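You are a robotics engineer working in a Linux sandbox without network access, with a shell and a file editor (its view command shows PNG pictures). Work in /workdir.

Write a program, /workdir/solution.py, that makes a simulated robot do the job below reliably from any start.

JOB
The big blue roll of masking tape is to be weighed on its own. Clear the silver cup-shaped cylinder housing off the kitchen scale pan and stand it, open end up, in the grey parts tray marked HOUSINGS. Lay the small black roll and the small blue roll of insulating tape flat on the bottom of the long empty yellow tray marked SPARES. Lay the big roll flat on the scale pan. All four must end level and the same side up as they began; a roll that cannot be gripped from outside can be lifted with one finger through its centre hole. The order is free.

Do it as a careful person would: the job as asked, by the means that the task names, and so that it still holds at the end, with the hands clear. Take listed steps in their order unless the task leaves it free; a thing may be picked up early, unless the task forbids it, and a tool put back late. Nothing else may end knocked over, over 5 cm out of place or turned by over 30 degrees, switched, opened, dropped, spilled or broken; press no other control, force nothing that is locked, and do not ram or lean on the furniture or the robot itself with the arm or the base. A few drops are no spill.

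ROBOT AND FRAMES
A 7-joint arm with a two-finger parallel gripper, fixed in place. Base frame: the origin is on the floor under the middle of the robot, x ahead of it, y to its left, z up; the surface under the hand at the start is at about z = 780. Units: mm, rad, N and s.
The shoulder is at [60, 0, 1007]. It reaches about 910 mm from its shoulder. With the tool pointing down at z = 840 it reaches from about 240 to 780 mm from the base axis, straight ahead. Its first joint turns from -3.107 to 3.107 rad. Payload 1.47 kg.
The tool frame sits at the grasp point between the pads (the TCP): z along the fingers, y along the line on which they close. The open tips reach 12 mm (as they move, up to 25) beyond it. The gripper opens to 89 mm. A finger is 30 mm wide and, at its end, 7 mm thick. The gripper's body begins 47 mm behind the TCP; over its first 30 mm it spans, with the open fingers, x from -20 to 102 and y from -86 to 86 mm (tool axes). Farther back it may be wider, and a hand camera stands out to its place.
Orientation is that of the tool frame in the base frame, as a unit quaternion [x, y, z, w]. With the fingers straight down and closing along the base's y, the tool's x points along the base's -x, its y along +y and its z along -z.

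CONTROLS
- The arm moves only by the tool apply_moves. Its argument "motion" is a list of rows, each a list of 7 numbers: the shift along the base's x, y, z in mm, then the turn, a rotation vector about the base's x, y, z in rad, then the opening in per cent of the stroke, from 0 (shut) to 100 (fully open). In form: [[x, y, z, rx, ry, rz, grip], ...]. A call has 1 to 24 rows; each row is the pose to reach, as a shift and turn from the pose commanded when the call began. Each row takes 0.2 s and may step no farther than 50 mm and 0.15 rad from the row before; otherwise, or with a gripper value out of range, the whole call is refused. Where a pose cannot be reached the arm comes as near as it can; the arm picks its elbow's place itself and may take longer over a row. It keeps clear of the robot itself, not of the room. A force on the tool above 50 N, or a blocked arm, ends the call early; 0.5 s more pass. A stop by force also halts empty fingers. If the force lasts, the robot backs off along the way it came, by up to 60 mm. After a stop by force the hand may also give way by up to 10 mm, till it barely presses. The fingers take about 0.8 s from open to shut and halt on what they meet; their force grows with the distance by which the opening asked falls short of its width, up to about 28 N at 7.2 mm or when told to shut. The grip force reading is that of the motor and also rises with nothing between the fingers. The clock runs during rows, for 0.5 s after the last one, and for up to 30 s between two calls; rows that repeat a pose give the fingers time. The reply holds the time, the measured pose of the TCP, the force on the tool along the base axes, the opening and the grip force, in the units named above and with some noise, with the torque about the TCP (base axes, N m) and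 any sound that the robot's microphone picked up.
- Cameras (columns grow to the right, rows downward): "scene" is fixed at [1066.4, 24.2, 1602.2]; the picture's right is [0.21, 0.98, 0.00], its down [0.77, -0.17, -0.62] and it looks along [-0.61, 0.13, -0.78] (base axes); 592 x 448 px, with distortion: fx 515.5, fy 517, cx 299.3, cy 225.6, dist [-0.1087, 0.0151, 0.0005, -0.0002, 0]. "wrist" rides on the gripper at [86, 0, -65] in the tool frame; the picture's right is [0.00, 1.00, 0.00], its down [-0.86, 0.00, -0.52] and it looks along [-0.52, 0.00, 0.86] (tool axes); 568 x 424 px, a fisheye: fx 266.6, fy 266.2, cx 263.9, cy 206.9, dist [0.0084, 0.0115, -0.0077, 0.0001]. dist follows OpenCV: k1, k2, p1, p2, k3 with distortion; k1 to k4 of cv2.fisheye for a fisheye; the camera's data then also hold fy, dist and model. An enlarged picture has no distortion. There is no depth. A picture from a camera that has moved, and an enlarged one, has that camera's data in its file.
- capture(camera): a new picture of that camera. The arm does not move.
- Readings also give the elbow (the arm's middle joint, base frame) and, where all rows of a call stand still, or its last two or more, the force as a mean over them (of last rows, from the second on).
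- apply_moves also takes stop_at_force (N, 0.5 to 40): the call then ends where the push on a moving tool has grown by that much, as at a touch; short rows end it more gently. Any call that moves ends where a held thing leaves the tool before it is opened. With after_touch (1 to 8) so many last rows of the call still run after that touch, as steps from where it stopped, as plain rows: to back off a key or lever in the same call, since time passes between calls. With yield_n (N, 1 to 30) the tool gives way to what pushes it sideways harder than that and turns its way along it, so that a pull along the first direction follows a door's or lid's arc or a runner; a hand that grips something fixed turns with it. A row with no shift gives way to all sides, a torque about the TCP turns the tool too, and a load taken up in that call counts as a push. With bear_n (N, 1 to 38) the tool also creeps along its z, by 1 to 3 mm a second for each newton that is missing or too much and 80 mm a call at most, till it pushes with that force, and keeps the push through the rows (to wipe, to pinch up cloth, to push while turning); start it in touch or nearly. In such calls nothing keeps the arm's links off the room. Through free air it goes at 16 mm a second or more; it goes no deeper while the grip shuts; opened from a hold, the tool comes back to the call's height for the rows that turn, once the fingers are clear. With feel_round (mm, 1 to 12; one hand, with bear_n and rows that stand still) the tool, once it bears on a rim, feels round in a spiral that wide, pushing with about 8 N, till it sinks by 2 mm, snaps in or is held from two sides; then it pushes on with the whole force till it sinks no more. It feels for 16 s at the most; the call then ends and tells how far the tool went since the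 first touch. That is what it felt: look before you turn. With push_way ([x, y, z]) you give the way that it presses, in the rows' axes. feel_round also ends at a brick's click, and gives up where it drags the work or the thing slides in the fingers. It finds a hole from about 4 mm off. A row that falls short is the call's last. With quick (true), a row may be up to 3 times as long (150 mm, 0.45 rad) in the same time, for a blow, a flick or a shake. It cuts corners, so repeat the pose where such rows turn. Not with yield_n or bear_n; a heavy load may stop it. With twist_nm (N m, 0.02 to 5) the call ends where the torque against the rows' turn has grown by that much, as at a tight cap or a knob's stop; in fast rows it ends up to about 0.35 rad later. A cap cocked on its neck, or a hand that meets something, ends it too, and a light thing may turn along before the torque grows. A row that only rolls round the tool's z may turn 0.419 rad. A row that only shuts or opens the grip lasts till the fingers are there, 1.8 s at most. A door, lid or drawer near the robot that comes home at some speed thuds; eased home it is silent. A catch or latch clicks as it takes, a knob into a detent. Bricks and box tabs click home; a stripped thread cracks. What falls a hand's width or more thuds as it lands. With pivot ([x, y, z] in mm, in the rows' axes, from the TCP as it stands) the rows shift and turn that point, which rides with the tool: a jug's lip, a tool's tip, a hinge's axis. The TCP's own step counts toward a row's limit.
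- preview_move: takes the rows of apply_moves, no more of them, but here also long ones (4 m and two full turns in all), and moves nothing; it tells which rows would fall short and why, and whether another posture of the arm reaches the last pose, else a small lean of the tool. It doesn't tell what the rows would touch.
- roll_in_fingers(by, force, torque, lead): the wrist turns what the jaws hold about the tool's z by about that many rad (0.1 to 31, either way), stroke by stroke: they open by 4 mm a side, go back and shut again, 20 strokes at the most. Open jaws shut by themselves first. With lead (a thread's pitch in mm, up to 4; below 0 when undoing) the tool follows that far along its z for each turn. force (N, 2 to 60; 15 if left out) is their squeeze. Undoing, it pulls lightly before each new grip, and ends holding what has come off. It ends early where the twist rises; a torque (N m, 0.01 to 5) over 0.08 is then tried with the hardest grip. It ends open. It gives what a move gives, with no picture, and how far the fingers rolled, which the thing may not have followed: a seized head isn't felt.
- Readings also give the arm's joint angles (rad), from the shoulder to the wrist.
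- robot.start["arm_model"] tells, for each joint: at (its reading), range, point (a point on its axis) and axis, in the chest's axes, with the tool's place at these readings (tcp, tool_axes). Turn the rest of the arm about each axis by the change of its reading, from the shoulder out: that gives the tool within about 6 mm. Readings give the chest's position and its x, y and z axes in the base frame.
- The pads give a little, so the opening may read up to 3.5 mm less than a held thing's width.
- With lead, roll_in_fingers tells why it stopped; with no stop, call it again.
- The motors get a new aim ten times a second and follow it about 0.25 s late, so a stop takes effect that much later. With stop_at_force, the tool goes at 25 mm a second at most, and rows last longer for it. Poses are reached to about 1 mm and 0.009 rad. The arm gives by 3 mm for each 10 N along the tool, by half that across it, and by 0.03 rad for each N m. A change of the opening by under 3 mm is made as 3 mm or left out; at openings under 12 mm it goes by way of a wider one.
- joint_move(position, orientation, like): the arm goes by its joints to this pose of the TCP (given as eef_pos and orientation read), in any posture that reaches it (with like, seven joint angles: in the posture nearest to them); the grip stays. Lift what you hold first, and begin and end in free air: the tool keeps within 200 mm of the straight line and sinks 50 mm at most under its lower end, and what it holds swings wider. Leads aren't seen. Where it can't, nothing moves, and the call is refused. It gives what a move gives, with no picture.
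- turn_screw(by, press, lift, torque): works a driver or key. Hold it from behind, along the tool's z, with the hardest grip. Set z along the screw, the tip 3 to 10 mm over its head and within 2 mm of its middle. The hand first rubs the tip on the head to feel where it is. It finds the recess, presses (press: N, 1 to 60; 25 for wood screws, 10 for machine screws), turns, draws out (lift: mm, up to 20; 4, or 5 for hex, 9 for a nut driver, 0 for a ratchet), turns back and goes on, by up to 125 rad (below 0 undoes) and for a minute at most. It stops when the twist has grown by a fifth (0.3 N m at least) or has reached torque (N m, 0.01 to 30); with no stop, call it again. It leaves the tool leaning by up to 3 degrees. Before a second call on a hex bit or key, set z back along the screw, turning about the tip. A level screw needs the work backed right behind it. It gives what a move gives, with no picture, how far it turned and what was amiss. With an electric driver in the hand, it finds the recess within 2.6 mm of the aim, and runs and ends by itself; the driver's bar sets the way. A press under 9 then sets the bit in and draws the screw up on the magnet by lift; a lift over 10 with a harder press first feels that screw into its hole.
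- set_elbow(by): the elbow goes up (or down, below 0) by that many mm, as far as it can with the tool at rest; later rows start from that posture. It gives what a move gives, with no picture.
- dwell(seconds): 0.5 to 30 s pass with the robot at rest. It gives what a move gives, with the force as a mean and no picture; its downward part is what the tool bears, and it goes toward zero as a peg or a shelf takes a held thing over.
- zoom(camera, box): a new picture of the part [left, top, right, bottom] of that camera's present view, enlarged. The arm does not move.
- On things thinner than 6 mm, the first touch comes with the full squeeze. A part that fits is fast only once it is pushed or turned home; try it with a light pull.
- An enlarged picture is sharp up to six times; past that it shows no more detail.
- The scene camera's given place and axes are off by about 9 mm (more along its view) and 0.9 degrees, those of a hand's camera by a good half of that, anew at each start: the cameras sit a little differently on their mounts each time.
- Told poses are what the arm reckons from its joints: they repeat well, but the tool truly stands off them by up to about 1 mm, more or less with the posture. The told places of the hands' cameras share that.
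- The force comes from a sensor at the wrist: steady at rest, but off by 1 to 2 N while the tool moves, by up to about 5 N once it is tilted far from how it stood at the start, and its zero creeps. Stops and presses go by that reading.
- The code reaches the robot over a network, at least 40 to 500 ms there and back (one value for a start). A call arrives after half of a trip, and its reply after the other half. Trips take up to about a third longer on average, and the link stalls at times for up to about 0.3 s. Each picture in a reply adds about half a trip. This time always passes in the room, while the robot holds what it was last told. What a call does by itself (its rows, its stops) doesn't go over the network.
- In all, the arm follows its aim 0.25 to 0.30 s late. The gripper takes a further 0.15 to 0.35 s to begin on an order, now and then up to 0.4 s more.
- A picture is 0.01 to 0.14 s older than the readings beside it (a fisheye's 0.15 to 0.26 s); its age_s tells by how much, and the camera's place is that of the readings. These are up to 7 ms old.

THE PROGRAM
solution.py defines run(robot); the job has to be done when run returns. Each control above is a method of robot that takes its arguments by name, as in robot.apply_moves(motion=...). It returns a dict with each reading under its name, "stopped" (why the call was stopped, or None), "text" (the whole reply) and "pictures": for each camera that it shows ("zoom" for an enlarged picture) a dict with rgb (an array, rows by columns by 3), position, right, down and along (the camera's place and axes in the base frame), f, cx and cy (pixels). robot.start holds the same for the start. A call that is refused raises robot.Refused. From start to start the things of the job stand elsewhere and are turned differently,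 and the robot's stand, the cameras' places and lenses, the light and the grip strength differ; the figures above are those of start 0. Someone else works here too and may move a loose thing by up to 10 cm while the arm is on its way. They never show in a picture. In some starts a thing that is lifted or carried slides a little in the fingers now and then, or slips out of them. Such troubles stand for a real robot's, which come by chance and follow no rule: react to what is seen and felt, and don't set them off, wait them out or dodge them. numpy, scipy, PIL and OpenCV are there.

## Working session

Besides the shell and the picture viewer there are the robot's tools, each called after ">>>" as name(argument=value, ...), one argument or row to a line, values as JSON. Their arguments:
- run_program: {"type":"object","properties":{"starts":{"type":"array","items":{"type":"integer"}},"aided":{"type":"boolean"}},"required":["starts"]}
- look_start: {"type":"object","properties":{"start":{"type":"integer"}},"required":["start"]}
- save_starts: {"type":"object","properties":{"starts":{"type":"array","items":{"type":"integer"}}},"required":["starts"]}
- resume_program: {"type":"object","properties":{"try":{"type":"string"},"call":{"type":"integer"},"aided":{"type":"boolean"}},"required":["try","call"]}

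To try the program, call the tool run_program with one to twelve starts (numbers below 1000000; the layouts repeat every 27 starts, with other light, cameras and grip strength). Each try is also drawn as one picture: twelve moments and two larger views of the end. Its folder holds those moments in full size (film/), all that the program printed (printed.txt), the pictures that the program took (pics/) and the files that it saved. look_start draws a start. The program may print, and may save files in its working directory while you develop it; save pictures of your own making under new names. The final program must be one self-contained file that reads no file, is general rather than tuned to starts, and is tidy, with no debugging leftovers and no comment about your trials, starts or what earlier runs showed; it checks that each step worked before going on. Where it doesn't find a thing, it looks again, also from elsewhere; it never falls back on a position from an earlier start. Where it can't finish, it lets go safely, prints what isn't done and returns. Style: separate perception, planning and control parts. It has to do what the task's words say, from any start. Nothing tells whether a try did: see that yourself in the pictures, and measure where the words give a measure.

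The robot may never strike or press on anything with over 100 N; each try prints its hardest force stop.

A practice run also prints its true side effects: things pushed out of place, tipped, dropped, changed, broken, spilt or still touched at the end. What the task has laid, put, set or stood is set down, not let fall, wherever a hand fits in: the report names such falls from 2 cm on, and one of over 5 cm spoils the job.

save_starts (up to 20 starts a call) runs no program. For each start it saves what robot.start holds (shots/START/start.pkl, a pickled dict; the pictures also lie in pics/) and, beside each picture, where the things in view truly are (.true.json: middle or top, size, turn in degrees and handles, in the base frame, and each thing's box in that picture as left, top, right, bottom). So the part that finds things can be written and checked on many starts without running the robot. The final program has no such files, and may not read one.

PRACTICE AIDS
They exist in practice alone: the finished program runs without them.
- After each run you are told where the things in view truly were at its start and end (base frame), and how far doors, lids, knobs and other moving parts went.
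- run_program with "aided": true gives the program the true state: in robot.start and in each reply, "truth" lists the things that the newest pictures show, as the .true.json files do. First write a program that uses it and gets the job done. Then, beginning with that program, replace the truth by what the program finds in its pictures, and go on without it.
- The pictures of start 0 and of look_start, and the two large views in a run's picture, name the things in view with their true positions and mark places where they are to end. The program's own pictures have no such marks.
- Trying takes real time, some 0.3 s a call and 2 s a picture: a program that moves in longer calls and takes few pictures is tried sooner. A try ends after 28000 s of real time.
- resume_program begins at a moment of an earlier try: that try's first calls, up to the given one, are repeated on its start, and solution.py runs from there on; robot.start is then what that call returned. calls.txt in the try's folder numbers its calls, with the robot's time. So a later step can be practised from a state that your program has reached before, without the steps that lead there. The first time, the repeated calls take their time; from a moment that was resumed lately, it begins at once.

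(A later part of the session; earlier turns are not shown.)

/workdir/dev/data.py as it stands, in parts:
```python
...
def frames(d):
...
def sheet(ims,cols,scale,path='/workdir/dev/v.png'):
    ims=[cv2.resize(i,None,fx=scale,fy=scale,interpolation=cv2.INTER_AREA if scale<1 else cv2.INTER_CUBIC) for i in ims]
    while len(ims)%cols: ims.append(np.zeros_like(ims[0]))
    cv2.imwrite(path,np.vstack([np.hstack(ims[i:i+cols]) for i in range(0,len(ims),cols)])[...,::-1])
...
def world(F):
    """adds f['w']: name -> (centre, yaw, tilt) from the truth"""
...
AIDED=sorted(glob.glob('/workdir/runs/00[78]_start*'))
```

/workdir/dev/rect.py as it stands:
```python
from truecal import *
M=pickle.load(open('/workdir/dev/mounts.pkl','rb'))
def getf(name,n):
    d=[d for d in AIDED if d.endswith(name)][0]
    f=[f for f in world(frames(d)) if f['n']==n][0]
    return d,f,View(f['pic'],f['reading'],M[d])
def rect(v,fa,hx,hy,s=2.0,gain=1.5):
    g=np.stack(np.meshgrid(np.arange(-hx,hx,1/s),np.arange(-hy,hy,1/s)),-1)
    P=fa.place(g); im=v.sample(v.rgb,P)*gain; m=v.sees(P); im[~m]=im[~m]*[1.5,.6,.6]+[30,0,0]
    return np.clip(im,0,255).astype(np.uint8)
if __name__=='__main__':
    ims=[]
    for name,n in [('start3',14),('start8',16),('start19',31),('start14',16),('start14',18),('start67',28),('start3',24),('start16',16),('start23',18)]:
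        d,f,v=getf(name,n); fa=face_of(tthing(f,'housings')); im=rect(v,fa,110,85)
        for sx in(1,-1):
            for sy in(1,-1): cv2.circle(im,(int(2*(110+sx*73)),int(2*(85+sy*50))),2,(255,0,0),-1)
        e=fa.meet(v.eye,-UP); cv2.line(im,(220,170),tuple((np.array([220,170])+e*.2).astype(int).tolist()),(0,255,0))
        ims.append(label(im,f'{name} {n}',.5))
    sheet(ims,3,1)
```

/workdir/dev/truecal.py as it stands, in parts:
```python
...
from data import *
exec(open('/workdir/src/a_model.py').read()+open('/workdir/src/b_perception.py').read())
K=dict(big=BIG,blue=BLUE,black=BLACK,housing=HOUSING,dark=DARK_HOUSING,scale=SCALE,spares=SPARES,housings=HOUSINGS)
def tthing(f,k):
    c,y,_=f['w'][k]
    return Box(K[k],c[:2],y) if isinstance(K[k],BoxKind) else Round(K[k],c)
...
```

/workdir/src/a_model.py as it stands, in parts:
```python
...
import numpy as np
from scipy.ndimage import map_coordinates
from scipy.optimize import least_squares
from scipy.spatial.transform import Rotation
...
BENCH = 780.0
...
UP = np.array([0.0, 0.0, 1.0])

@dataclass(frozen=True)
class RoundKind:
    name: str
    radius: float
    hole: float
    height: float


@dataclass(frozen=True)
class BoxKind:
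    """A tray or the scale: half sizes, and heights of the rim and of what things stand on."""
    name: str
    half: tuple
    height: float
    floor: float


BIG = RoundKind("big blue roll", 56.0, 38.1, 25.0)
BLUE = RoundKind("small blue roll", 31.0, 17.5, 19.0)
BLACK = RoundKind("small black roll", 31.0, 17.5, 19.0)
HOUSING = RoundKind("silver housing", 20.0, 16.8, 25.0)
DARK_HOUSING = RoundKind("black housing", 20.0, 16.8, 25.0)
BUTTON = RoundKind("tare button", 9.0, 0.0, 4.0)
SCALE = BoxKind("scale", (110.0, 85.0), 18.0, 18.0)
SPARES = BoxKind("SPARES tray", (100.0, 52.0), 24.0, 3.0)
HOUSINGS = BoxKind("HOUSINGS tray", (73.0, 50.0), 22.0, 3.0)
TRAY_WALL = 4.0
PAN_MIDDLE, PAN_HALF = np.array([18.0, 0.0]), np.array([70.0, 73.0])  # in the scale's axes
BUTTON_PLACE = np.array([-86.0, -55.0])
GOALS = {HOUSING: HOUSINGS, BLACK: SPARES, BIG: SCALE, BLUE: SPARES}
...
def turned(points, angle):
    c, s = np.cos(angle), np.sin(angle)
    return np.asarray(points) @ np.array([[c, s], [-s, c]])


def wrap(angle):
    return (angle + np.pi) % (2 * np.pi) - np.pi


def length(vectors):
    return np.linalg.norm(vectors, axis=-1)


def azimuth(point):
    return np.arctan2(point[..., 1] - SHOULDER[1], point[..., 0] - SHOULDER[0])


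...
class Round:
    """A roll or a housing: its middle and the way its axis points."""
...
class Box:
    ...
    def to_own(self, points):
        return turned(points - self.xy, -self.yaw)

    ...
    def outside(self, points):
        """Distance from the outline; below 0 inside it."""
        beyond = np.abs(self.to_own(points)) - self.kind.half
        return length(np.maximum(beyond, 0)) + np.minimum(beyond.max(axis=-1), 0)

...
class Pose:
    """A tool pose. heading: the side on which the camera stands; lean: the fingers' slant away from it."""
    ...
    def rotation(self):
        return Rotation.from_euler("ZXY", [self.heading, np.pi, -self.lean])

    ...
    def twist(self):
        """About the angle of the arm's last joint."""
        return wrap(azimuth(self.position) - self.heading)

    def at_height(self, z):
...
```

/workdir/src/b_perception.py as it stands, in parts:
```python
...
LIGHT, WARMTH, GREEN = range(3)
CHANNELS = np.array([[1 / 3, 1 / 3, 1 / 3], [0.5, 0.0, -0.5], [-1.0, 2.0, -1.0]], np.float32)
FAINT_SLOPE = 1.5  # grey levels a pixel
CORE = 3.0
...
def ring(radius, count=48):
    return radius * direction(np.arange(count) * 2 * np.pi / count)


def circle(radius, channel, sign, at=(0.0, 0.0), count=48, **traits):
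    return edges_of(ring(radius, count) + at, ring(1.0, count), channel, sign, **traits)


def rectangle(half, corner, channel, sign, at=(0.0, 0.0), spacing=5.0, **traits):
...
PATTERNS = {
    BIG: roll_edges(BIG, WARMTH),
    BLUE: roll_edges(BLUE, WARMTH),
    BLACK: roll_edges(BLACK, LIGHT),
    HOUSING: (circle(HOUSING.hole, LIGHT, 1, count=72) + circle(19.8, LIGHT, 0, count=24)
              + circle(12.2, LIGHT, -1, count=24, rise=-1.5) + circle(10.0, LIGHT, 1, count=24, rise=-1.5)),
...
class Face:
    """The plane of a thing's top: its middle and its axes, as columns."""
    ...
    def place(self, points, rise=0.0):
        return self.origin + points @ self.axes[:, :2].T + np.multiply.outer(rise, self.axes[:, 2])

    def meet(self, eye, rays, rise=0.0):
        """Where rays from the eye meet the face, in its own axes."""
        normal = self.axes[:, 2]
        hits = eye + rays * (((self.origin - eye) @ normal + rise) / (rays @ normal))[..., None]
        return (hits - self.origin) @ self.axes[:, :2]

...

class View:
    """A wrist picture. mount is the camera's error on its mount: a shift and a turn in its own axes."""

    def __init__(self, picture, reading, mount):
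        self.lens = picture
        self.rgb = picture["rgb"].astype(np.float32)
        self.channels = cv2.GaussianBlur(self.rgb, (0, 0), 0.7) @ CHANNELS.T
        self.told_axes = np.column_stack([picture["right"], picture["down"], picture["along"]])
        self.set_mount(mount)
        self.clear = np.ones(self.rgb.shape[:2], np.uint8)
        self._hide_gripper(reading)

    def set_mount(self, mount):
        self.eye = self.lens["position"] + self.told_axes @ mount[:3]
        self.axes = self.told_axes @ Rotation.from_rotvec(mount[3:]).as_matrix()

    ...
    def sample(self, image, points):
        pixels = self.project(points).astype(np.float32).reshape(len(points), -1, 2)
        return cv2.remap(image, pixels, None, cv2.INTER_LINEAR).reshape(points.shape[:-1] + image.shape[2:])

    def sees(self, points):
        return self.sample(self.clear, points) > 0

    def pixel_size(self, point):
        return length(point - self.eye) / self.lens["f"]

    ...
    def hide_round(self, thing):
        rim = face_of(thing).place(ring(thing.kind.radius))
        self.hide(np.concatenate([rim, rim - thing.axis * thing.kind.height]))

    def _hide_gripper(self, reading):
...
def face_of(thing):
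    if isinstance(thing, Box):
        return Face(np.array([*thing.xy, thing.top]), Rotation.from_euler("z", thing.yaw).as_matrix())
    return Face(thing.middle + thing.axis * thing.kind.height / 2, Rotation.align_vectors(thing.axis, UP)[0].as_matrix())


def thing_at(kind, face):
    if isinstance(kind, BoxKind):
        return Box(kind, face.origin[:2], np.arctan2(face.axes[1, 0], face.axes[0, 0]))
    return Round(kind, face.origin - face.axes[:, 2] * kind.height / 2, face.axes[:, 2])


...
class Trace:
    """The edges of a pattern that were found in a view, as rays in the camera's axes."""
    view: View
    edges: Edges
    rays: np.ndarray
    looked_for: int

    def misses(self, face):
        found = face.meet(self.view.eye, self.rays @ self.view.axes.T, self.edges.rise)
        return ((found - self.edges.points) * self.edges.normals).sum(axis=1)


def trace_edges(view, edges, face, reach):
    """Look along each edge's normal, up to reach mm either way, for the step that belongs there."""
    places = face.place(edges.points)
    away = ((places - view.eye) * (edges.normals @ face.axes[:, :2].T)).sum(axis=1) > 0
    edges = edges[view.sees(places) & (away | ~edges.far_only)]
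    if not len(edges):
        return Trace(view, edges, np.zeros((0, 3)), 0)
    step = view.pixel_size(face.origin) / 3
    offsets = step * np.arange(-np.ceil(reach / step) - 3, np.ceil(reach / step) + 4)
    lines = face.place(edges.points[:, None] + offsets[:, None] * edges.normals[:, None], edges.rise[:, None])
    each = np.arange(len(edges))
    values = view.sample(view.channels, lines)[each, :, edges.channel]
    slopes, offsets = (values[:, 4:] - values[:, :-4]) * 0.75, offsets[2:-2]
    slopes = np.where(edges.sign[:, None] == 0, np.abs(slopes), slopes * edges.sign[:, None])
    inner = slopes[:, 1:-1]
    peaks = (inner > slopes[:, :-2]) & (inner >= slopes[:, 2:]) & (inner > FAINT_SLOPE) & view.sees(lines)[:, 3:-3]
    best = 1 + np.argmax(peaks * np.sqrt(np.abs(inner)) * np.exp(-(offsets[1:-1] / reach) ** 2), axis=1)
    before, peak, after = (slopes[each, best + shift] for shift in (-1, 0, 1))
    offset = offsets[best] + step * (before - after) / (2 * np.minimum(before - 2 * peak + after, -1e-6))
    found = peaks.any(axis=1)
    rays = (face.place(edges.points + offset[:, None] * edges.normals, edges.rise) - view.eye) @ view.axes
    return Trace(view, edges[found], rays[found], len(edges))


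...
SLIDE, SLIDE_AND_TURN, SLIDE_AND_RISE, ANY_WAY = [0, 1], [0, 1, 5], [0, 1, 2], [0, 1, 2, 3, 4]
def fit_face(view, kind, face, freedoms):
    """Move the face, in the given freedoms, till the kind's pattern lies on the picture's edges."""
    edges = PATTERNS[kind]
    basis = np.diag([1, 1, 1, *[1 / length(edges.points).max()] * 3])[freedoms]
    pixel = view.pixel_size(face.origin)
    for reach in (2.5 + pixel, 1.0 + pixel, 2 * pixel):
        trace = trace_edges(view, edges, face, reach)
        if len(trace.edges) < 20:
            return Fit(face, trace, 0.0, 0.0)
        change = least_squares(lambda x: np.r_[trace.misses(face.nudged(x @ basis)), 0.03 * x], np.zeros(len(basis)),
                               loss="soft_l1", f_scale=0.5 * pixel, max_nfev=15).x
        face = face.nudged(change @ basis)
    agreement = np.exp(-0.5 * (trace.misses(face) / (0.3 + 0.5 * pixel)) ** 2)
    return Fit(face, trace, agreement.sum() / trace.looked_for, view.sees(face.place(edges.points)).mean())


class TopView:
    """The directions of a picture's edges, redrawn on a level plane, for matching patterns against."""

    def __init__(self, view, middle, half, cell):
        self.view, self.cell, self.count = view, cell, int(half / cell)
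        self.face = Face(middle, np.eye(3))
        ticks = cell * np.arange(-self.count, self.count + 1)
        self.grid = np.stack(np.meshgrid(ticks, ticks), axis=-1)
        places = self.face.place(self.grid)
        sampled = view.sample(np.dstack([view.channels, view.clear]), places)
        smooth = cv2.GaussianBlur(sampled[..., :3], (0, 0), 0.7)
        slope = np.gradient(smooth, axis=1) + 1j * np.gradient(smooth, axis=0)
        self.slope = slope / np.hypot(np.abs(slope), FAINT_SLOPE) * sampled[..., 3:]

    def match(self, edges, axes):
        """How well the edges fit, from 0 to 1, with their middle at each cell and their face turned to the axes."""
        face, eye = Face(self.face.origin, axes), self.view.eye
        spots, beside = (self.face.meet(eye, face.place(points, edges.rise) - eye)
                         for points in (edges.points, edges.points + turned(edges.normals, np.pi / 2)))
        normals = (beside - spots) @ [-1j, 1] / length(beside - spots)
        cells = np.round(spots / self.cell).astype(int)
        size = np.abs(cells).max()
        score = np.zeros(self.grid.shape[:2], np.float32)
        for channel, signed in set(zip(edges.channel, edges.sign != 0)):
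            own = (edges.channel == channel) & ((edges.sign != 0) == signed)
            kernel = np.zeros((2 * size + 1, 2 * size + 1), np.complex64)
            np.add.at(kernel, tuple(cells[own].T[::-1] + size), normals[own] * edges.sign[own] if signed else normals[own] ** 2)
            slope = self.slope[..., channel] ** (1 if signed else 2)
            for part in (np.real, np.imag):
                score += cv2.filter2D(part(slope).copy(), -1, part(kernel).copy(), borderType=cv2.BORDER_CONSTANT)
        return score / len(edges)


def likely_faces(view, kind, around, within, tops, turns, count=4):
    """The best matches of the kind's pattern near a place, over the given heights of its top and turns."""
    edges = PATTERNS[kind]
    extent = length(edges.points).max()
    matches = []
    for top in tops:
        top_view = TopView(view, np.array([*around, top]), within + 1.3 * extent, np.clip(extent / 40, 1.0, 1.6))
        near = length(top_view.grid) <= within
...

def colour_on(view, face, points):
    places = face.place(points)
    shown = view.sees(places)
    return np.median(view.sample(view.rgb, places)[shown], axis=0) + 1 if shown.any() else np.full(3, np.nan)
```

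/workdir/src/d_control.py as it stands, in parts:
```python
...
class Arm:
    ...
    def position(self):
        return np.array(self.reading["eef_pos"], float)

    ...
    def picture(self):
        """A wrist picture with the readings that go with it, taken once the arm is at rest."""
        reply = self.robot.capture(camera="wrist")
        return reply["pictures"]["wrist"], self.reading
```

```bash
cd /workdir; python3 - <<'E'
import pickle,glob,numpy as np
s=pickle.load(open('shots/0/start.pkl','rb'))
for j in s['arm_model']['joints'] if 'joints' in s['arm_model'] else s['arm_model']: print(j)
print([ (lambda s:(np.round(s['eef_pos']).tolist(),round(s['joint angles'][6],1)))(pickle.load(open(f'shots/{i}/start.pkl','rb'))) for i in range(0,27,2)])
E
python3 - <<'E'
s=open('/workdir/src/b_perception.py').read()
a=s.index('class TopView'); b=s.index('def colour_on')
new='''class TopView:
    """The directions of a picture's edges, redrawn on a level plane, for matching patterns against."""

    def __init__(self, view, middle, half, cell):
        self.view, self.cell, self.face = view, cell, Face(middle, np.eye(3))
        count = fft.next_fast_len(int(2 * half / cell))
        ticks = cell * (np.arange(count) - count // 2)
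        self.grid = np.stack(np.meshgrid(ticks, ticks), axis=-1)
        sampled = view.sample(np.dstack([view.channels, view.clear]), self.face.place(self.grid))
        smooth = cv2.GaussianBlur(sampled[..., :3], (0, 0), 0.7)
        slope = np.gradient(smooth, axis=1) + 1j * np.gradient(smooth, axis=0)
        slope = np.moveaxis(slope / np.hypot(np.abs(slope), CLEAR_SLOPE) * sampled[..., 3:], -1, 0)
        self.spectra = {True: fft.fft2(slope), False: fft.fft2(slope ** 2)}

    def match(self, edges, axes):
        """How well the edges fit, from 0 to 1, with their middle at each cell and their face turned to the axes."""
        face, eye = Face(self.face.origin, axes), self.view.eye
        spots, beside = (self.face.meet(eye, face.place(points, edges.rise) - eye)
                         for points in (edges.points, edges.points + turned(edges.normals, np.pi / 2)))
        normals = (beside - spots) @ [-1j, 1] / length(beside - spots)
        weights = np.where(edges.sign == 0, normals ** 2, normals * edges.sign)
        columns, rows = np.round(spots / self.cell).astype(int).T % len(self.grid)
        spectrum = 0
        for channel, signed in set(zip(edges.channel, edges.sign != 0)):
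            own = (edges.channel == channel) & ((edges.sign != 0) == signed)
            kernel = np.zeros(self.grid.shape[:2], np.complex64)
            np.add.at(kernel, (rows[own], columns[own]), weights[own])
            spectrum += self.spectra[signed][channel] * fft.fft2(kernel).conj()
        return fft.ifft2(spectrum).real / len(edges)


def likely_faces(view, kind, around, within, tops, turns, count=8):
    """The best matches of the kind's pattern near a place, over the given heights of its top and turns."""
    edges = PATTERNS[kind]
    extent = length(edges.points).max()
    matches = []
    for top in tops:
        top_view = TopView(view, np.array([*around, top]), within + 1.3 * extent, np.clip(extent / 40, 1.0, 1.6))
        near = length(top_view.grid) <= within
        for axes in turns:
            score = top_view.match(edges, axes)
            peaks = near & (score > 0.12) & (score == cv2.dilate(score, np.ones((5, 5))))
            matches += [(value, Face(top_view.face.place(spot), axes)) for value, spot in zip(score[peaks], top_view.grid[peaks])]
    chosen = []
    for _, face in sorted(matches, key=lambda match: -match[0]):
        if all(length(face.place(edges.points) - other.place(edges.points)).max() > 6 for other in chosen):
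            chosen.append(face)
            if len(chosen) == count:
                break
    return chosen


'''
s=s[:a]+new+s[b:]
s=s.replace("FAINT_SLOPE = 1.5  # grey levels a pixel","FAINT_SLOPE, CLEAR_SLOPE = 1.5, 4.0  # grey levels a pixel")
s=s.replace("    rays: np.ndarray\n    looked_for","    rays: np.ndarray\n    strength: np.ndarray\n    looked_for")
s=s.replace("return Trace(view, edges, np.zeros((0, 3)), 0)","return Trace(view, edges, np.zeros((0, 3)), np.zeros(0), 0)")
s=s.replace("return Trace(view, edges[found], rays[found], len(edges))","return Trace(view, edges[found], rays[found], (peak / np.hypot(peak, CLEAR_SLOPE))[found], len(edges))")
s=s.replace("agreement.sum() / trace.looked_for","agreement @ trace.strength / trace.looked_for")
open('/workdir/src/b_perception.py','w').write(s)
s=open('/workdir/src/a_model.py').read()
s=s.replace("from scipy.ndimage import map_coordinates\n","from scipy import fft\n")
open('/workdir/src/a_model.py','w').write(s)
E
cd dev; cat > ev2.py <<'E'
import truecal as tc
from rect import *
import time
cv2.setNumThreads(1)
np.set_printoptions(precision=2,suppress=True,linewidth=170)
def yaws(n,span): return Rotation.from_euler('z',np.arange(n)[:,None]*span/n).as_matrix()
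def one(a):
    d,k=a; kind=K[k]; out=[]
    for f in world(frames(d)):
        if f['tag'].split()[0] not in('box','placed','survey','final'): continue
        v=View(f['pic'],f['reading'],M[d])
        t=tthing(f,k); fa=face_of(t); rng=length(fa.origin-v.eye); cs=(v.eye[2]-fa.origin[2])/rng
        if cs<.72 or rng>380 or v.sees(fa.place(PATTERNS[kind].points)).mean()<.85: continue
        t0=time.time()
        c=likely_faces(v,kind,t.xy+[20,30],150,[t.top],(yaws(120,2*np.pi) if kind is SCALE else yaws(60,np.pi)))
        R=[fit_face(v,kind,g,SLIDE_AND_TURN) for g in c]
        e=[length(r.face.origin-fa.origin)+50*abs(wrap(2*(thing_at(kind,r.face).yaw-t.yaw))/2) for r in R]
        out.append((d[-8:],f['n'],f['tag'],max([r.quality for r,x in zip(R,e) if x<4],default=0),max([r.quality for r,x in zip(R,e) if x>=4],default=0),e[int(np.argmax([r.quality for r in R]))],time.time()-t0))
    return out
if __name__=='__main__':
    from multiprocessing import Pool
    for k,cs in [('housings',4),('housings',8),('spares',4),('scale',4)]:
        tc.CLEAR_SLOPE=cs
        with Pool(2) as p: R=sum(p.map(one,[(d,k) for d in AIDED]),[])
        A=np.array([r[3:] for r in R]); P=lambda x:np.percentile(x,(0,5,50,95,100))
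        print(k,cs,len(R),'true',P(A[:,0]),'false',P(A[:,1]),'margin',P(A[:,0]-A[:,1]),'err',P(A[:,2]),'t',A[:,3].mean().round(2))
        for r in sorted(R,key=lambda r:r[3]-r[4])[:3]: print('   ',r[:3],np.array(r[3:]))
E
OMP_NUM_THREADS=1 timeout 550 python3 ev2.py
```

```text
at
range
point
axis
slides
tcp
tool_axes
[([461.0, 41.0, 1099.0], -2.5), ([455.0, -85.0, 1042.0], 2.8), ([388.0, 252.0, 1073.0], -2.5), ([454.0, 92.0, 1005.0], -2.7), ([427.0, -179.0, 1020.0], 2.6), ([434.0, -160.0, 1011.0], 2.7), ([392.0, 2.0, 1077.0], -2.4), ([463.0, -166.0, 1014.0], 2.7), ([448.0, 118.0, 1006.0], -2.5), ([422.0, 3.0, 1084.0], -2.6), ([441.0, -223.0, 1040.0], 2.6), ([397.0, 145.0, 1056.0], -2.4), ([410.0, 44.0, 1056.0], -2.4), ([384.0, -80.0, 1096.0], 2.8)]
housings 4 34 true [0.53 0.61 0.72 0.78 0.81] false [0.38 0.39 0.52 0.61 0.62] margin [0.   0.12 0.2  0.31 0.33] err [0.25 0.37 1.02 2.33 2.64] t 0.33
    ('_start12', 14, 'box HOUSINGS tray') [0.61 0.61 1.71 0.31]
    ('7_start3', 14, 'box HOUSINGS tray') [0.66 0.54 2.21 0.37]
    ('8_start4', 29, 'placed silver housing') [0.6  0.48 1.18 0.33]
housings 8 34 true [0.43 0.56 0.63 0.7  0.73] false [0.3  0.31 0.42 0.54 0.57] margin [0.04 0.1  0.22 0.32 0.4 ] err [0.25 0.37 1.02 2.34 2.52] t 0.3
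    ('_start12', 14, 'box HOUSINGS tray') [0.6  0.56 1.31 0.31]
    ('8_start4', 29, 'placed silver housing') [0.52 0.42 1.18 0.28]
    ('_start14', 16, 'box HOUSINGS tray') [0.68 0.57 1.25 0.29]
spares 4 81 true [0.53 0.57 0.72 0.9  0.92] false [0.31 0.33 0.5  0.63 0.69] margin [0.13 0.16 0.24 0.33 0.37] err [0.19 0.28 0.93 2.17 3.09] t 0.41
    ('_start32', 47, 'placed small black roll') [0.72 0.59 0.87 0.41]
    ('_start47', 3, 'survey') [0.83 0.69 1.17 0.36]
    ('_start47', 99, 'final') [0.82 0.67 0.68 0.39]
scale 4 58 true [0.53 0.57 0.7  0.77 0.8 ] false [0.27 0.28 0.37 0.44 0.55] margin [0.12 0.22 0.31 0.41 0.44] err [0.13 0.24 1.05 2.55 3.21] t 0.84
    ('_start51', 66, 'placed big blue roll') [0.59 0.47 0.78 0.87]
    ('_start47', 80, 'placed big blue roll') [0.57 0.43 1.05 0.92]
    ('_start23', 16, 'box HOUSINGS tray') [0.59 0.4  1.23 0.85]
```

```bash
cd /workdir/dev; sed -i 's/FAINT_SLOPE, CLEAR_SLOPE = 1.5, 4.0/FAINT_SLOPE, CLEAR_SLOPE = 1.5, 7.0/' ../src/b_perception.py; cat > t1.py <<'E'
from ev2 import *
ims=[]
for name,n in [('start12',14),('start3',14),('start4',29)]:
    d,f,v=getf(name,n); t=tthing(f,'housings'); fa=face_of(t); im=rect(v,fa,110,85)
    c=likely_faces(v,HOUSINGS,t.xy+[20,30],150,[t.top],yaws(60,np.pi)); R=sorted([fit_face(v,HOUSINGS,g,SLIDE_AND_TURN) for g in c],key=lambda r:-r.quality)
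    print([(round(r.quality,2),t.to_own(r.face.origin[:2]).round(1).tolist()) for r in R])
    tr=R[0].trace; p=fa.meet(v.eye,tr.rays@v.axes.T); i2=im.copy()
    for q,s in zip(p,tr.edges.sign): cv2.circle(i2,(int(2*(110+q[0])),int(2*(85+q[1]))),1,(255,0,0) if s else (0,255,0),-1)
    ims+=[im,i2]
sheet(ims[::2]+ims[1::2],3,1)
E
python3 t1.py; python3 -c "
import pickle; print(pickle.load(open('/workdir/shots/0/start.pkl','rb'))['arm_model']['range'])"
```

```text
[(np.float64(0.57), [0.9, -0.3]), (np.float64(0.57), [147.7, -79.2]), (np.float64(0.56), [147.7, -79.4]), (np.float64(0.52), [0.9, -2.4]), (np.float64(0.43), [-6.9, -0.1]), (np.float64(0.38), [1.0, -0.2]), (np.float64(0.35), [9.8, -0.3]), (np.float64(0.28), [-6.7, 0.5])]
[(np.float64(0.61), [1.1, 1.4]), (np.float64(0.48), [13.0, 1.3]), (np.float64(0.43), [-117.5, -95.4]), (np.float64(0.42), [-117.8, -96.9]), (np.float64(0.4), [-120.4, -106.0]), (np.float64(0.38), [-114.2, -81.6]), (np.float64(0.37), [-86.8, -64.9]), (np.float64(0.31), [-87.6, -67.1])]
[(np.float64(0.54), [-1.0, -0.6]), (np.float64(0.44), [-38.8, 106.6]), (np.float64(0.42), [17.2, -0.6]), (np.float64(0.4), [-71.5, 106.7]), (np.float64(0.35), [-0.9, 18.8]), (np.float64(0.3), [-1.1, -9.6]), (np.float64(0.3), [-1.2, -3.2]), (np.float64(0.25), [-130.5, 21.0])]
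[[-3.05433, 3.05433], [-2.02458, 2.05949], [-3.05433, 3.05433], [-0.05236, 3.15905], [-3.05433, 3.05433], [-1.65806, 3.10669], [-3.05433, 3.05433]]
```

View /workdir/dev/v.png

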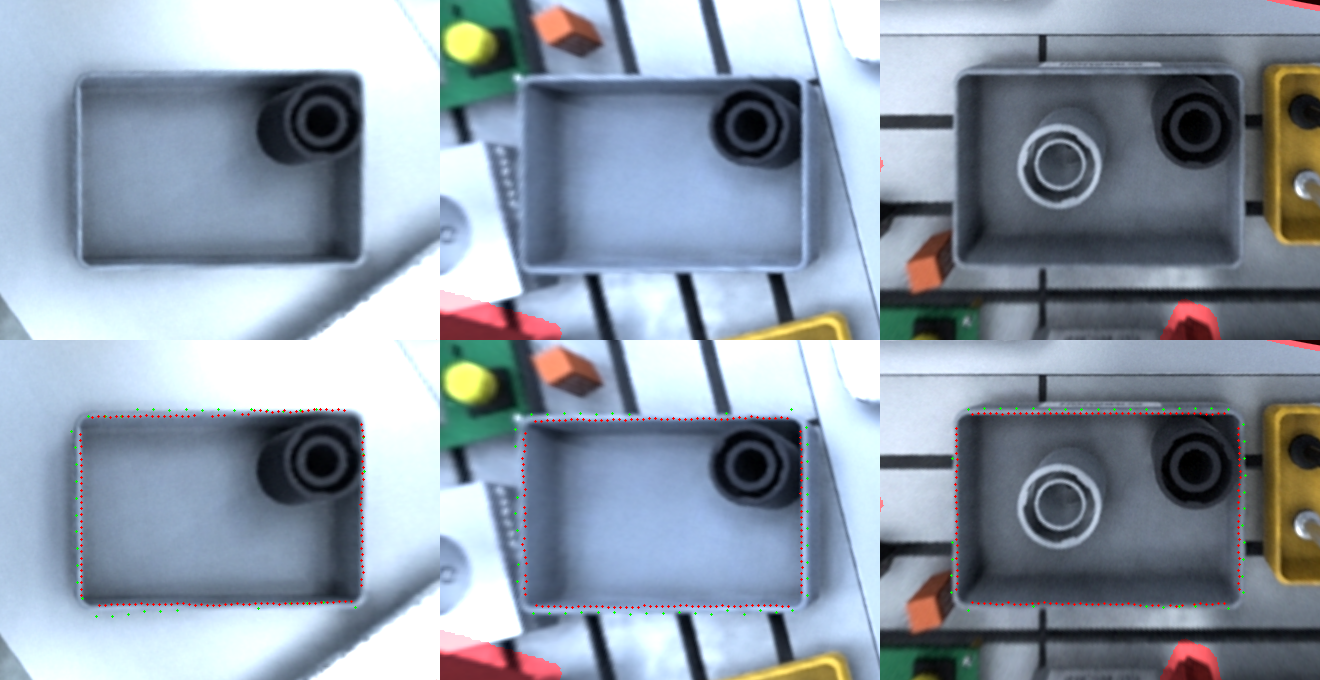

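```bash
cd /workdir; python3 - <<'E'
s=open('src/b_perception.py').read()
s=s[:s.index('def colour_on')]
s=s.replace('''@dataclass
class Face:''','''@dataclass
class Patch:
    """Points on a top face, with the ranges of their red over blue and their lightness, both against the room's."""
    points: np.ndarray
    warmth: tuple = (0.0, np.inf)
    lightness: tuple = (0.0, np.inf)


def inset(kind, by):
    return rectangle(np.subtract(kind.half, by), 5, LIGHT, 0).points


BLUISH, GREYISH = (0.0, 0.72), (0.72, 1.27)
COLOURS = {
    BIG: [Patch(ring(50.0), BLUISH)],
    BLUE: [Patch(ring(26.0), BLUISH), Patch(ring(19.0), warmth=(0.8, 2.5))],
    BLACK: [Patch(ring(26.0), GREYISH, lightness=(0.0, 0.95)), Patch(ring(19.0), warmth=(1.17, 2.5))],
    HOUSING: [Patch(ring(18.3), GREYISH, lightness=(0.7, np.inf)), Patch(ring(5.0), warmth=(0.0, 1.3)),
              Patch(ring(26.0), warmth=(0.6, np.inf))],
    DARK_HOUSING: [Patch(ring(18.3), GREYISH, lightness=(0.0, 0.65)), Patch(ring(5.0), lightness=(0.0, 0.25))],
    SCALE: [Patch(inset(SCALE, 20), GREYISH, lightness=(0.65, np.inf))],
    SPARES: [Patch(inset(SPARES, 10), warmth=(1.7, np.inf))],
    HOUSINGS: [Patch(inset(HOUSINGS, 10), GREYISH, lightness=(0.15, 0.8))],
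}


@dataclass
class Face:''')
s=s.replace('''class View:
    """A wrist picture. mount is the camera's error on its mount: a shift and a turn in its own axes."""

    def __init__(self, picture, reading, mount):
        self.lens = picture
''','''@dataclass
class Camera:
    """The wrist camera's colour cast (red over blue) and its error on the mount: a shift and a turn in its axes."""
    cast: float = 1.0
    mount: np.ndarray = field(default_factory=lambda: np.zeros(6))


class View:
    """A wrist picture, with the place it was taken from and the part of it that nothing hides."""

    def __init__(self, picture, reading, camera):
        self.lens, self.cast = picture, camera.cast
''')
s=s.replace('''        self.set_mount(mount)
        self.clear = np.ones(self.rgb.shape[:2], np.uint8)
        self._hide_gripper(reading)
''','''        self.set_mount(camera.mount)
        self.clear = np.ones(self.rgb.shape[:2], np.uint8)
        self._hide_gripper(reading)
        self.room_warmth, self.room_lightness = warmth_and_lightness(self.rgb[self.clear > 0])
''')
s=s.replace('''@dataclass
class Camera:''','''def warmth_and_lightness(colours):
    return np.median((colours[:, 0] + 2) / (colours[:, 2] + 2)), np.median(colours.mean(axis=1))


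@dataclass
class Camera:''')
s=s.replace('''    def pixel_size(self, point):''','''    def shows_colour(self, face, patch):
        places = face.place(patch.points)
        colours = self.sample(self.rgb, places)[self.sees(places)]
        if not len(colours):
            return False
        warmth, lightness = warmth_and_lightness(colours)
        return (patch.warmth[0] < warmth / self.cast < patch.warmth[1]
                and patch.lightness[0] <= lightness / self.room_lightness < patch.lightness[1])

    def pixel_size(self, point):''')
s+='''def best_fit(view, kind, faces, freedoms, quality, shown):
    """The best fit from these first guesses that is good enough, enough in view and of the right colours."""
    fits = [fit_face(view, kind, face, freedoms) for face in faces]
    fits = [fit for fit in fits if fit.quality >= quality and fit.shown >= shown
            and all(view.shows_colour(fit.face, patch) for patch in COLOURS[kind])]
    return max(fits, key=lambda fit: fit.quality * np.sqrt(fit.shown), default=None)


def turns_about(axis, angles):
    return list(Rotation.from_rotvec(np.outer(angles, axis)).as_matrix())


LEVEL = [np.eye(3)]
TILTED = LEVEL + [turn for way in ring(1.0, 10) for turn in turns_about([*way, 0], (0.3, 0.6))]
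LEAST_QUALITY = 0.42


def find_box(view, kind, around, within, shown=0.75):
    turns = turns_about(UP, np.radians(np.arange(0, 360 if kind is SCALE else 180, 3)))
    faces = likely_faces(view, kind, around, within, [BENCH + kind.height], turns, count=12)
    return best_fit(view, kind, faces, SLIDE_AND_TURN, LEAST_QUALITY, shown)


def find_level_round(view, kind, around, within):
    tops = BENCH + kind.height + np.array([1.5, SCALE.floor])
    return best_fit(view, kind, likely_faces(view, kind, around, within, tops, LEVEL), SLIDE_AND_RISE, LEAST_QUALITY, 0.6)


def find_round(view, kind, around, within, floor_at):
    """A round thing that lies flat on the floor that floor_at gives for its place, or else in any other way."""
    fit = find_level_round(view, kind, around, within)
    if fit:
        ray = fit.face.origin - view.eye
        stretch = (floor_at(fit.face.origin[:2]) + kind.height - view.eye[2]) / ray[2]
        if abs(stretch - 1) < 0.03:
            flat = fit_face(view, kind, Face(view.eye + stretch * ray, np.eye(3)), SLIDE)
            if flat.quality > 0.8 * fit_face(view, kind, fit.face, ANY_WAY).quality:
                return flat
    faces = likely_faces(view, kind, around, within, BENCH + kind.height + np.arange(3, 50, 10), TILTED)
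    return best_fit(view, kind, faces, ANY_WAY, LEAST_QUALITY + 0.1, 0.6)


def find_between_fingers(view, expected, pose):
    """The thing near where it is expected, allowing for a slide along the fingers and a swivel between them."""
    face = face_of(expected)
    turns = [turn @ face.axes for turn in turns_about(pose.rotation.apply([0, 1, 0]), np.linspace(-0.6, 0.6, 9))]
    faces = likely_faces(view, expected.kind, face.origin[:2], 20, face.origin[2] + np.arange(-20, 9, 4), turns, count=4)
    return best_fit(view, expected.kind, [face, *faces], ANY_WAY, 0.35, 0.35)


MOUNT_SPREAD = np.array([4.0, 4.0, 8.0, 0.008, 0.008, 0.008])


def fit_mount(fits, top):
    """The camera's mount error that makes several views agree on one level round face, and how far they still differ."""
    def misses(unknowns):
        for fit in fits:
            fit.trace.view.set_mount(unknowns[:6] * MOUNT_SPREAD)
        face = Face(np.array([*unknowns[6:], top]), np.eye(3))
        return np.concatenate([fit.trace.misses(face) for fit in fits])

    start = np.r_[np.zeros(6), fits[0].face.origin[:2]]
    sound = np.abs(np.concatenate([fit.trace.misses(fit.face) for fit in fits])) < 1.0
    unknowns = least_squares(lambda x: np.r_[misses(x)[sound] / 3.0, x[:6]], start).x
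    return unknowns[:6] * MOUNT_SPREAD, np.std(misses(unknowns)[sound])

'''
open('src/b_perception.py','w').write(s)
s=open('src/a_model.py').read()
s=s.replace('''        return wrap(azimuth(self.position) - self.heading)
''','''        return azimuth(self.position) - self.heading
''')
open('src/a_model.py','w').write(s)
E
cd dev; sed -i "s/View(f\['pic'\],f\['reading'\],M\[d\])/View(f['pic'],f['reading'],Camera(0.8,M[d]))/" rect.py
cat > ev3.py <<'E'
from rect import *
import time
cv2.setNumThreads(1)
np.set_printoptions(precision=2,suppress=True,linewidth=170)
NM={k.name:n for n,k in K.items()}
def posef(rd):
    c=Rotation.from_quat(rd['orientation']).apply([1,0,0]); return Pose(np.array(rd['eef_pos']),np.arctan2(c[1],c[0]),-np.arcsin(c[2]))
def one(d):
    F=world(frames(d)); out=[]
    cam=Camera(); cam.cast=View(F[0]['pic'],F[0]['reading'],cam).room_warmth
    fits=[find_level_round(View(f['pic'],f['reading'],cam),BIG,tthing(f,'big').xy+10,100) for f in F if f['tag']=='calib']
    cam.mount,sd=fit_mount(fits,805.2)
    print(d[-8:],cam.mount[:3],np.degrees(cam.mount[3:]),M[d][:3],np.degrees(M[d][3:]),'%.2f'%sd)
    for f in F:
        tag=f['tag'].split(' ',1); v=View(f['pic'],f['reading'],cam)
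        boxes=[tthing(f,b) for b in('scale','spares','housings')]
        floor_at=lambda xy:max([b.floor for b in boxes if b.outside(xy)<0],default=BENCH)
        def rec(what,k,fit):
            t=tthing(f,k)
            if fit is None: out.append((what,k,d[-8:],f['n'],0,99,99,99,f['w'][k][2],0)); return
            o=thing_at(K[k],fit.face)
            if isinstance(o,Box): out.append((what,k,d[-8:],f['n'],fit.quality,length(o.xy-t.xy),0,abs(np.degrees(wrap(2*(o.yaw-t.yaw))/2)),0,fit.shown))
            else: out.append((what,k,d[-8:],f['n'],fit.quality,length(o.xy-t.xy),o.middle[2]-t.middle[2],np.degrees(o.tilt)-f['w'][k][2],f['w'][k][2],fit.shown))
        if tag[0] in('prepick','placed','lost2'):
            k=NM[tag[1]]; rec('near',k,find_round(v,K[k],np.array(f['reading']['eef_pos'][:2]),130,floor_at))
        if tag[0] in('atpick','lifted','preplace'):
            k=NM[tag[1]]; p=posef(f['reading']); t=tthing(f,k)
            ex=Round(K[k],np.r_[t.xy if k=='big' else p.position[:2],p.position[2]-(24 if k=='big' else 14)])
            fit=find_between_fingers(v,ex,p); rec('hand',k,fit)
            if tag[0]=='preplace' and fit:
                v.hide_round(thing_at(K[k],fit.face)); b=NM[GOALS[K[k]].name]; rec('lowbox',b,find_box(v,K[b],tthing(f,b).xy,120,.4))
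        if tag[0]=='box':
            k=NM[tag[1]]; rec('box',k,find_box(v,K[k],tthing(f,k).xy+20,150))
            if k=='housings': rec('box','dark',find_round(v,DARK_HOUSING,tthing(f,k).xy,100,floor_at))
    return out
if __name__=='__main__':
    from multiprocessing import Pool
    with Pool(2) as p: R=sum(p.map(one,AIDED),[])
    for key in sorted(set(r[:2] for r in R)):
        G=[r for r in R if r[:2]==key]; ok=lambda r:r[5]<3.5 and abs(r[6])<3 and abs(r[7])<6; A=np.array([r[4:] for r in G if ok(r)]); P=lambda x:np.percentile(x,(0,50,100))
        if len(A): print(key,len(A),'/',len(G),'q',P(A[:,0]),'xy',P(A[:,1]),'z',P(A[:,2]),'ang',P(A[:,3]),'sh',P(A[:,5]))
        for r in G:
            if not ok(r) or r[8]>5: print('     ',r[:4],np.array(r[4:]))
E
OMP_NUM_THREADS=1 timeout 550 python3 ev3.py
```

```text
_start23 [-0.16 -1.83 -2.62] [-0.18 -0.12 -0.09] [ 0.32 -1.65 -1.74] [-0.11 -0.24  0.01] 0.35
7_start3 [-0.08  0.97  2.55] [0.6  0.02 0.02] [1.48 0.75 2.85] [ 0.5  -0.4   0.24] 0.35
_start19 [-3.57 -1.09  3.58] [0.63 0.11 0.15] [-3.87  0.1   4.36] [0.87 0.22 0.32] 0.29
_start28 [-3.    4.59 -0.88] [0.43 0.71 0.52] [ 1.05  3.44 -1.76] [ 0.07 -0.13 -0.03] 0.62
_start32 [ 4.18 -2.49 -8.27] [ 0.18  0.15 -0.01] [ 4.41 -3.48 -8.04] [-0.04  0.1  -0.37] 0.22
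8_start4 [-0.33  4.44  7.74] [0.1  0.25 0.15] [0.4  3.15 7.98] [-0.24  0.11 -0.31] 0.30
_start67 [-1.88  3.89  0.46] [-0.28 -0.05  0.02] [-2.95  3.5   0.99] [-0.2   0.28 -0.18] 0.23
8_start8 [-0.3   1.51 -0.42] [-0.22  0.    0.01] [ 0.73  0.27 -0.39] [-0.45 -0.2  -0.31] 0.23
_start10 [ 6.7  -1.51 -4.56] [-0.25  0.36  0.06] [ 5.27 -3.92 -4.68] [-0.8   0.65 -0.13] 0.29
_start12 [-0.45  1.69 -4.49] [0.47 0.47 0.29] [ 2.08 -0.94 -4.1 ] [ 0.01 -0.07  0.42] 0.37
_start14 [-3.61  3.86  3.5 ] [-0.08  0.2   0.22] [-3.36  3.76  3.6 ] [-0.1   0.11  0.54] 0.31
_start16 [ -1.48   1.28 -11.56] [-0.07 -0.09 -0.02] [ -1.01   1.82 -11.3 ] [ 0.18 -0.25  0.4 ] 0.27
_start47 [-1.47 -0.4  -4.05] [-0.11  0.14  0.12] [-2.87 -1.34 -3.48] [-0.27  0.59 -0.19] 0.22
_start51 [  2.46   0.93 -14.25] [0.21 0.46 0.22] [  1.83   1.89 -13.47] [0.63 0.53 0.52] 0.27
('box', 'dark') 16 / 16 q [0.55 0.67 0.74] xy [0.16 1.19 1.95] z [-0.9 -0.9 -0.9] ang [0. 0. 0.] sh [1. 1. 1.]
('box', 'housings') 16 / 16 q [0.6  0.64 0.72] xy [0.35 1.05 2.25] z [0. 0. 0.] ang [0.01 0.25 0.71] sh [1. 1. 1.]
('box', 'scale') 15 / 15 q [0.58 0.61 0.67] xy [0.12 0.84 1.88] z [0. 0. 0.] ang [0.18 0.31 0.63] sh [0.99 1.   1.  ]
('box', 'spares') 29 / 29 q [0.54 0.65 0.76] xy [0.23 0.82 2.11] z [0. 0. 0.] ang [0.   0.29 1.12] sh [1. 1. 1.]
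('hand', 'big') 28 / 28 q [0.65 0.72 0.78] xy [0.2  0.67 2.51] z [-1.96 -0.29  0.78] ang [-0.77  0.36  1.11] sh [0.67 0.69 0.73]
('hand', 'black') 42 / 45 q [0.72 0.83 0.9 ] xy [0.32 1.16 3.07] z [-1.34 -0.15  0.98] ang [-0.22  0.31  1.06] sh [0.9  0.91 1.  ]
      ('hand', 'black', '_start23', 46) [0.76 0.65 5.19 0.36 0.   0.9 ]
      ('hand', 'black', '_start14', 37) [ 0 99 99 99  0  0]
      ('hand', 'black', '8_start4', 38) [ 0.84  0.94 10.77 -1.44  2.    0.91]
('hand', 'blue') 42 / 42 q [0.6  0.68 0.75] xy [0.17 1.39 3.38] z [-1.86 -0.5   0.98] ang [0.05 0.36 1.07] sh [0.9  0.91 1.  ]
('hand', 'housing') 44 / 45 q [0.53 0.72 0.8 ] xy [0.36 1.26 3.5 ] z [-2.58  0.68  2.05] ang [0.17 0.66 2.55] sh [0.74 0.77 1.  ]
      ('hand', 'housing', '_start67', 21) [ 0.76  3.46 26.78  0.87  0.    0.75]
('lowbox', 'housings') 14 / 14 q [0.42 0.61 0.7 ] xy [0.29 1.39 2.46] z [0. 0. 0.] ang [0.02 0.35 1.04] sh [0.68 0.7  0.78]
('lowbox', 'scale') 14 / 14 q [0.46 0.51 0.58] xy [0.32 1.1  2.45] z [0. 0. 0.] ang [0.   0.23 0.89] sh [0.61 0.69 0.81]
('lowbox', 'spares') 29 / 30 q [0.47 0.61 0.79] xy [0.03 0.91 2.36] z [0. 0. 0.] ang [0.   0.38 1.04] sh [0.43 0.65 0.75]
      ('lowbox', 'spares', '_start67', 56) [ 0 99 99 99  0  0]
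('near', 'big') 30 / 30 q [0.66 0.77 0.84] xy [0.11 0.92 2.23] z [-1.07  0.1   0.1 ] ang [0.   0.   1.06] sh [0.87 0.9  1.  ]
('near', 'black') 30 / 32 q [0.72 0.87 0.93] xy [0.19 1.15 3.15] z [-0.8  0.2  0.2] ang [-0.11  0.    0.  ] sh [1. 1. 1.]
      ('near', 'black', '_start23', 35) [ 0.89 24.69 -0.8   0.    0.    1.  ]
      ('near', 'black', '7_start3', 34) [ 0.89 21.28  0.2   0.    0.    1.  ]
      ('near', 'black', '8_start4', 49) [ 0.84  0.19  0.   -0.11 32.    1.  ]
('near', 'blue') 28 / 28 q [0.74 0.81 0.88] xy [0.13 1.25 2.88] z [-0.8 -0.3  0.2] ang [0. 0. 0.] sh [1. 1. 1.]
('near', 'housing') 34 / 35 q [0.62 0.79 0.84] xy [0.13 1.1  2.75] z [-0.9  0.1  0.1] ang [0. 0. 0.] sh [0.81 1.   1.  ]
      ('near', 'housing', '_start67', 30) [ 0 99 99 99  0  0]
```

```bash
cd /workdir/dev; cat > t2.py <<'E'
from ev3 import *
for d in [a for a in AIDED if a.endswith(('start28','start12','start32'))]:
    F=world(frames(d))
    for f in F:
        if f['tag']=='calib':
            rd=f['reading']; R=Rotation.from_quat(rd['orientation']); v=View(f['pic'],rd,Camera(.8,M[d])); fit=find_level_round(v,BIG,tthing(f,'big').xy,50)
            print(d[-8:],f['n'],rd['eef_pos'],R.inv().apply(np.array(f['pic']['position'])-rd['eef_pos']),f['pic'].get('age_s'),rd['time'],fit.face.origin-face_of(tthing(f,'big')).origin,np.array(rd['joint angles']))
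ims=[]
for name,n in [('start67',30),('start67',56)]:
    d,f,v=getf(name,n); ims.append(f['pic']['rgb']); print(f['w']['housing'],f['reading']['eef_pos'])
sheet(ims,2,1)
L=pickle.load(open(d+'/log.pkl','rb')); print({k:v for k,v in L[30].items() if k not in('truth',)})
E
python3 t2.py
```

```text
_start12 7 [484.5, 415.1, 899.5] [ 86.27   0.33 -65.71] 0.182 8.4 [0.38 0.78 0.11] [ 1.24  0.55 -0.59  1.59  0.33  1.1  -2.8 ]
_start12 9 [483.9, 414.8, 961.0] [ 86.58   0.23 -64.57] 0.201 12.0 [ 1.08  0.6  -1.13] [ 1.43  0.58 -0.88  1.49  0.46  1.29 -1.27]
_start12 11 [483.8, 414.9, 900.3] [ 87.02   0.87 -64.69] 0.2 15.5 [ 2.18 -0.61 -0.93] [ 1.58  0.8  -1.12  1.56  0.74  1.26  0.17]
_start28 7 [437.3, 413.4, 900.8] [ 86.73   0.04 -64.89] 0.176 7.4 [0.74 1.17 1.13] [ 1.32  0.42 -0.58  1.76  0.26  1.04 -2.78]
_start28 9 [436.4, 412.6, 960.7] [ 86.28   0.19 -65.22] 0.188 10.7 [-0.01  0.27 -0.31] [ 1.54  0.42 -0.85  1.67  0.34  1.21 -1.22]
_start28 11 [436.7, 412.4, 900.2] [ 86.69  -0.13 -65.39] 0.19 13.9 [ 1.56 -1.41  0.73] [ 1.72  0.64 -1.1   1.75  0.63  1.15  0.2 ]
_start32 9 [485.2, 415.2, 900.6] [ 86.67  -0.01 -65.02] 0.225 16.2 [-0.22 -0.15  0.26] [ 0.52  0.5   0.31  1.59 -0.17  1.09 -2.5 ]
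_start32 11 [484.0, 415.6, 959.5] [ 86.17  -0.08 -65.02] 0.214 20.2 [-0.41 -0.09 -0.11] [ 0.69  0.43  0.1   1.5  -0.04  1.22 -0.98]
_start32 13 [484.5, 415.4, 899.8] [ 86.1    0.11 -64.84] 0.214 23.6 [-0.17  0.   -0.28] [ 0.91  0.48 -0.16  1.6   0.09  1.07  0.55]
(array([596. , 214. , 810.4]), 0, 0) [590.4, 157.6, 875.0]
(array([715. ,  78. , 796.4]), 0, 0) [528.0, -226.0, 840.0]
{'stopped': None, 'text': 'taken', 'taken': '', 'pictures': {'wrist': {'position': array([519.5, 108.1, 939.9]), 'right': array([-0.58,  0.82, -0.  ]), 'down': array([0.7 , 0.49, 0.52]), 'along': array([ 0.43,  0.3 , -0.85]), 'f': 266.6, 'cx': 263.9, 'cy': 206.9, 'fy': 266.2, 'dist': array([ 0.01,  0.01, -0.01,  0.  ]), 'model': 'fisheye', 'age_s': 0.227}}, 'call': 'capture', 'n': 30, 'kw': {'camera': 'wrist'}, 'tag': 'prepick silver housing'}
```

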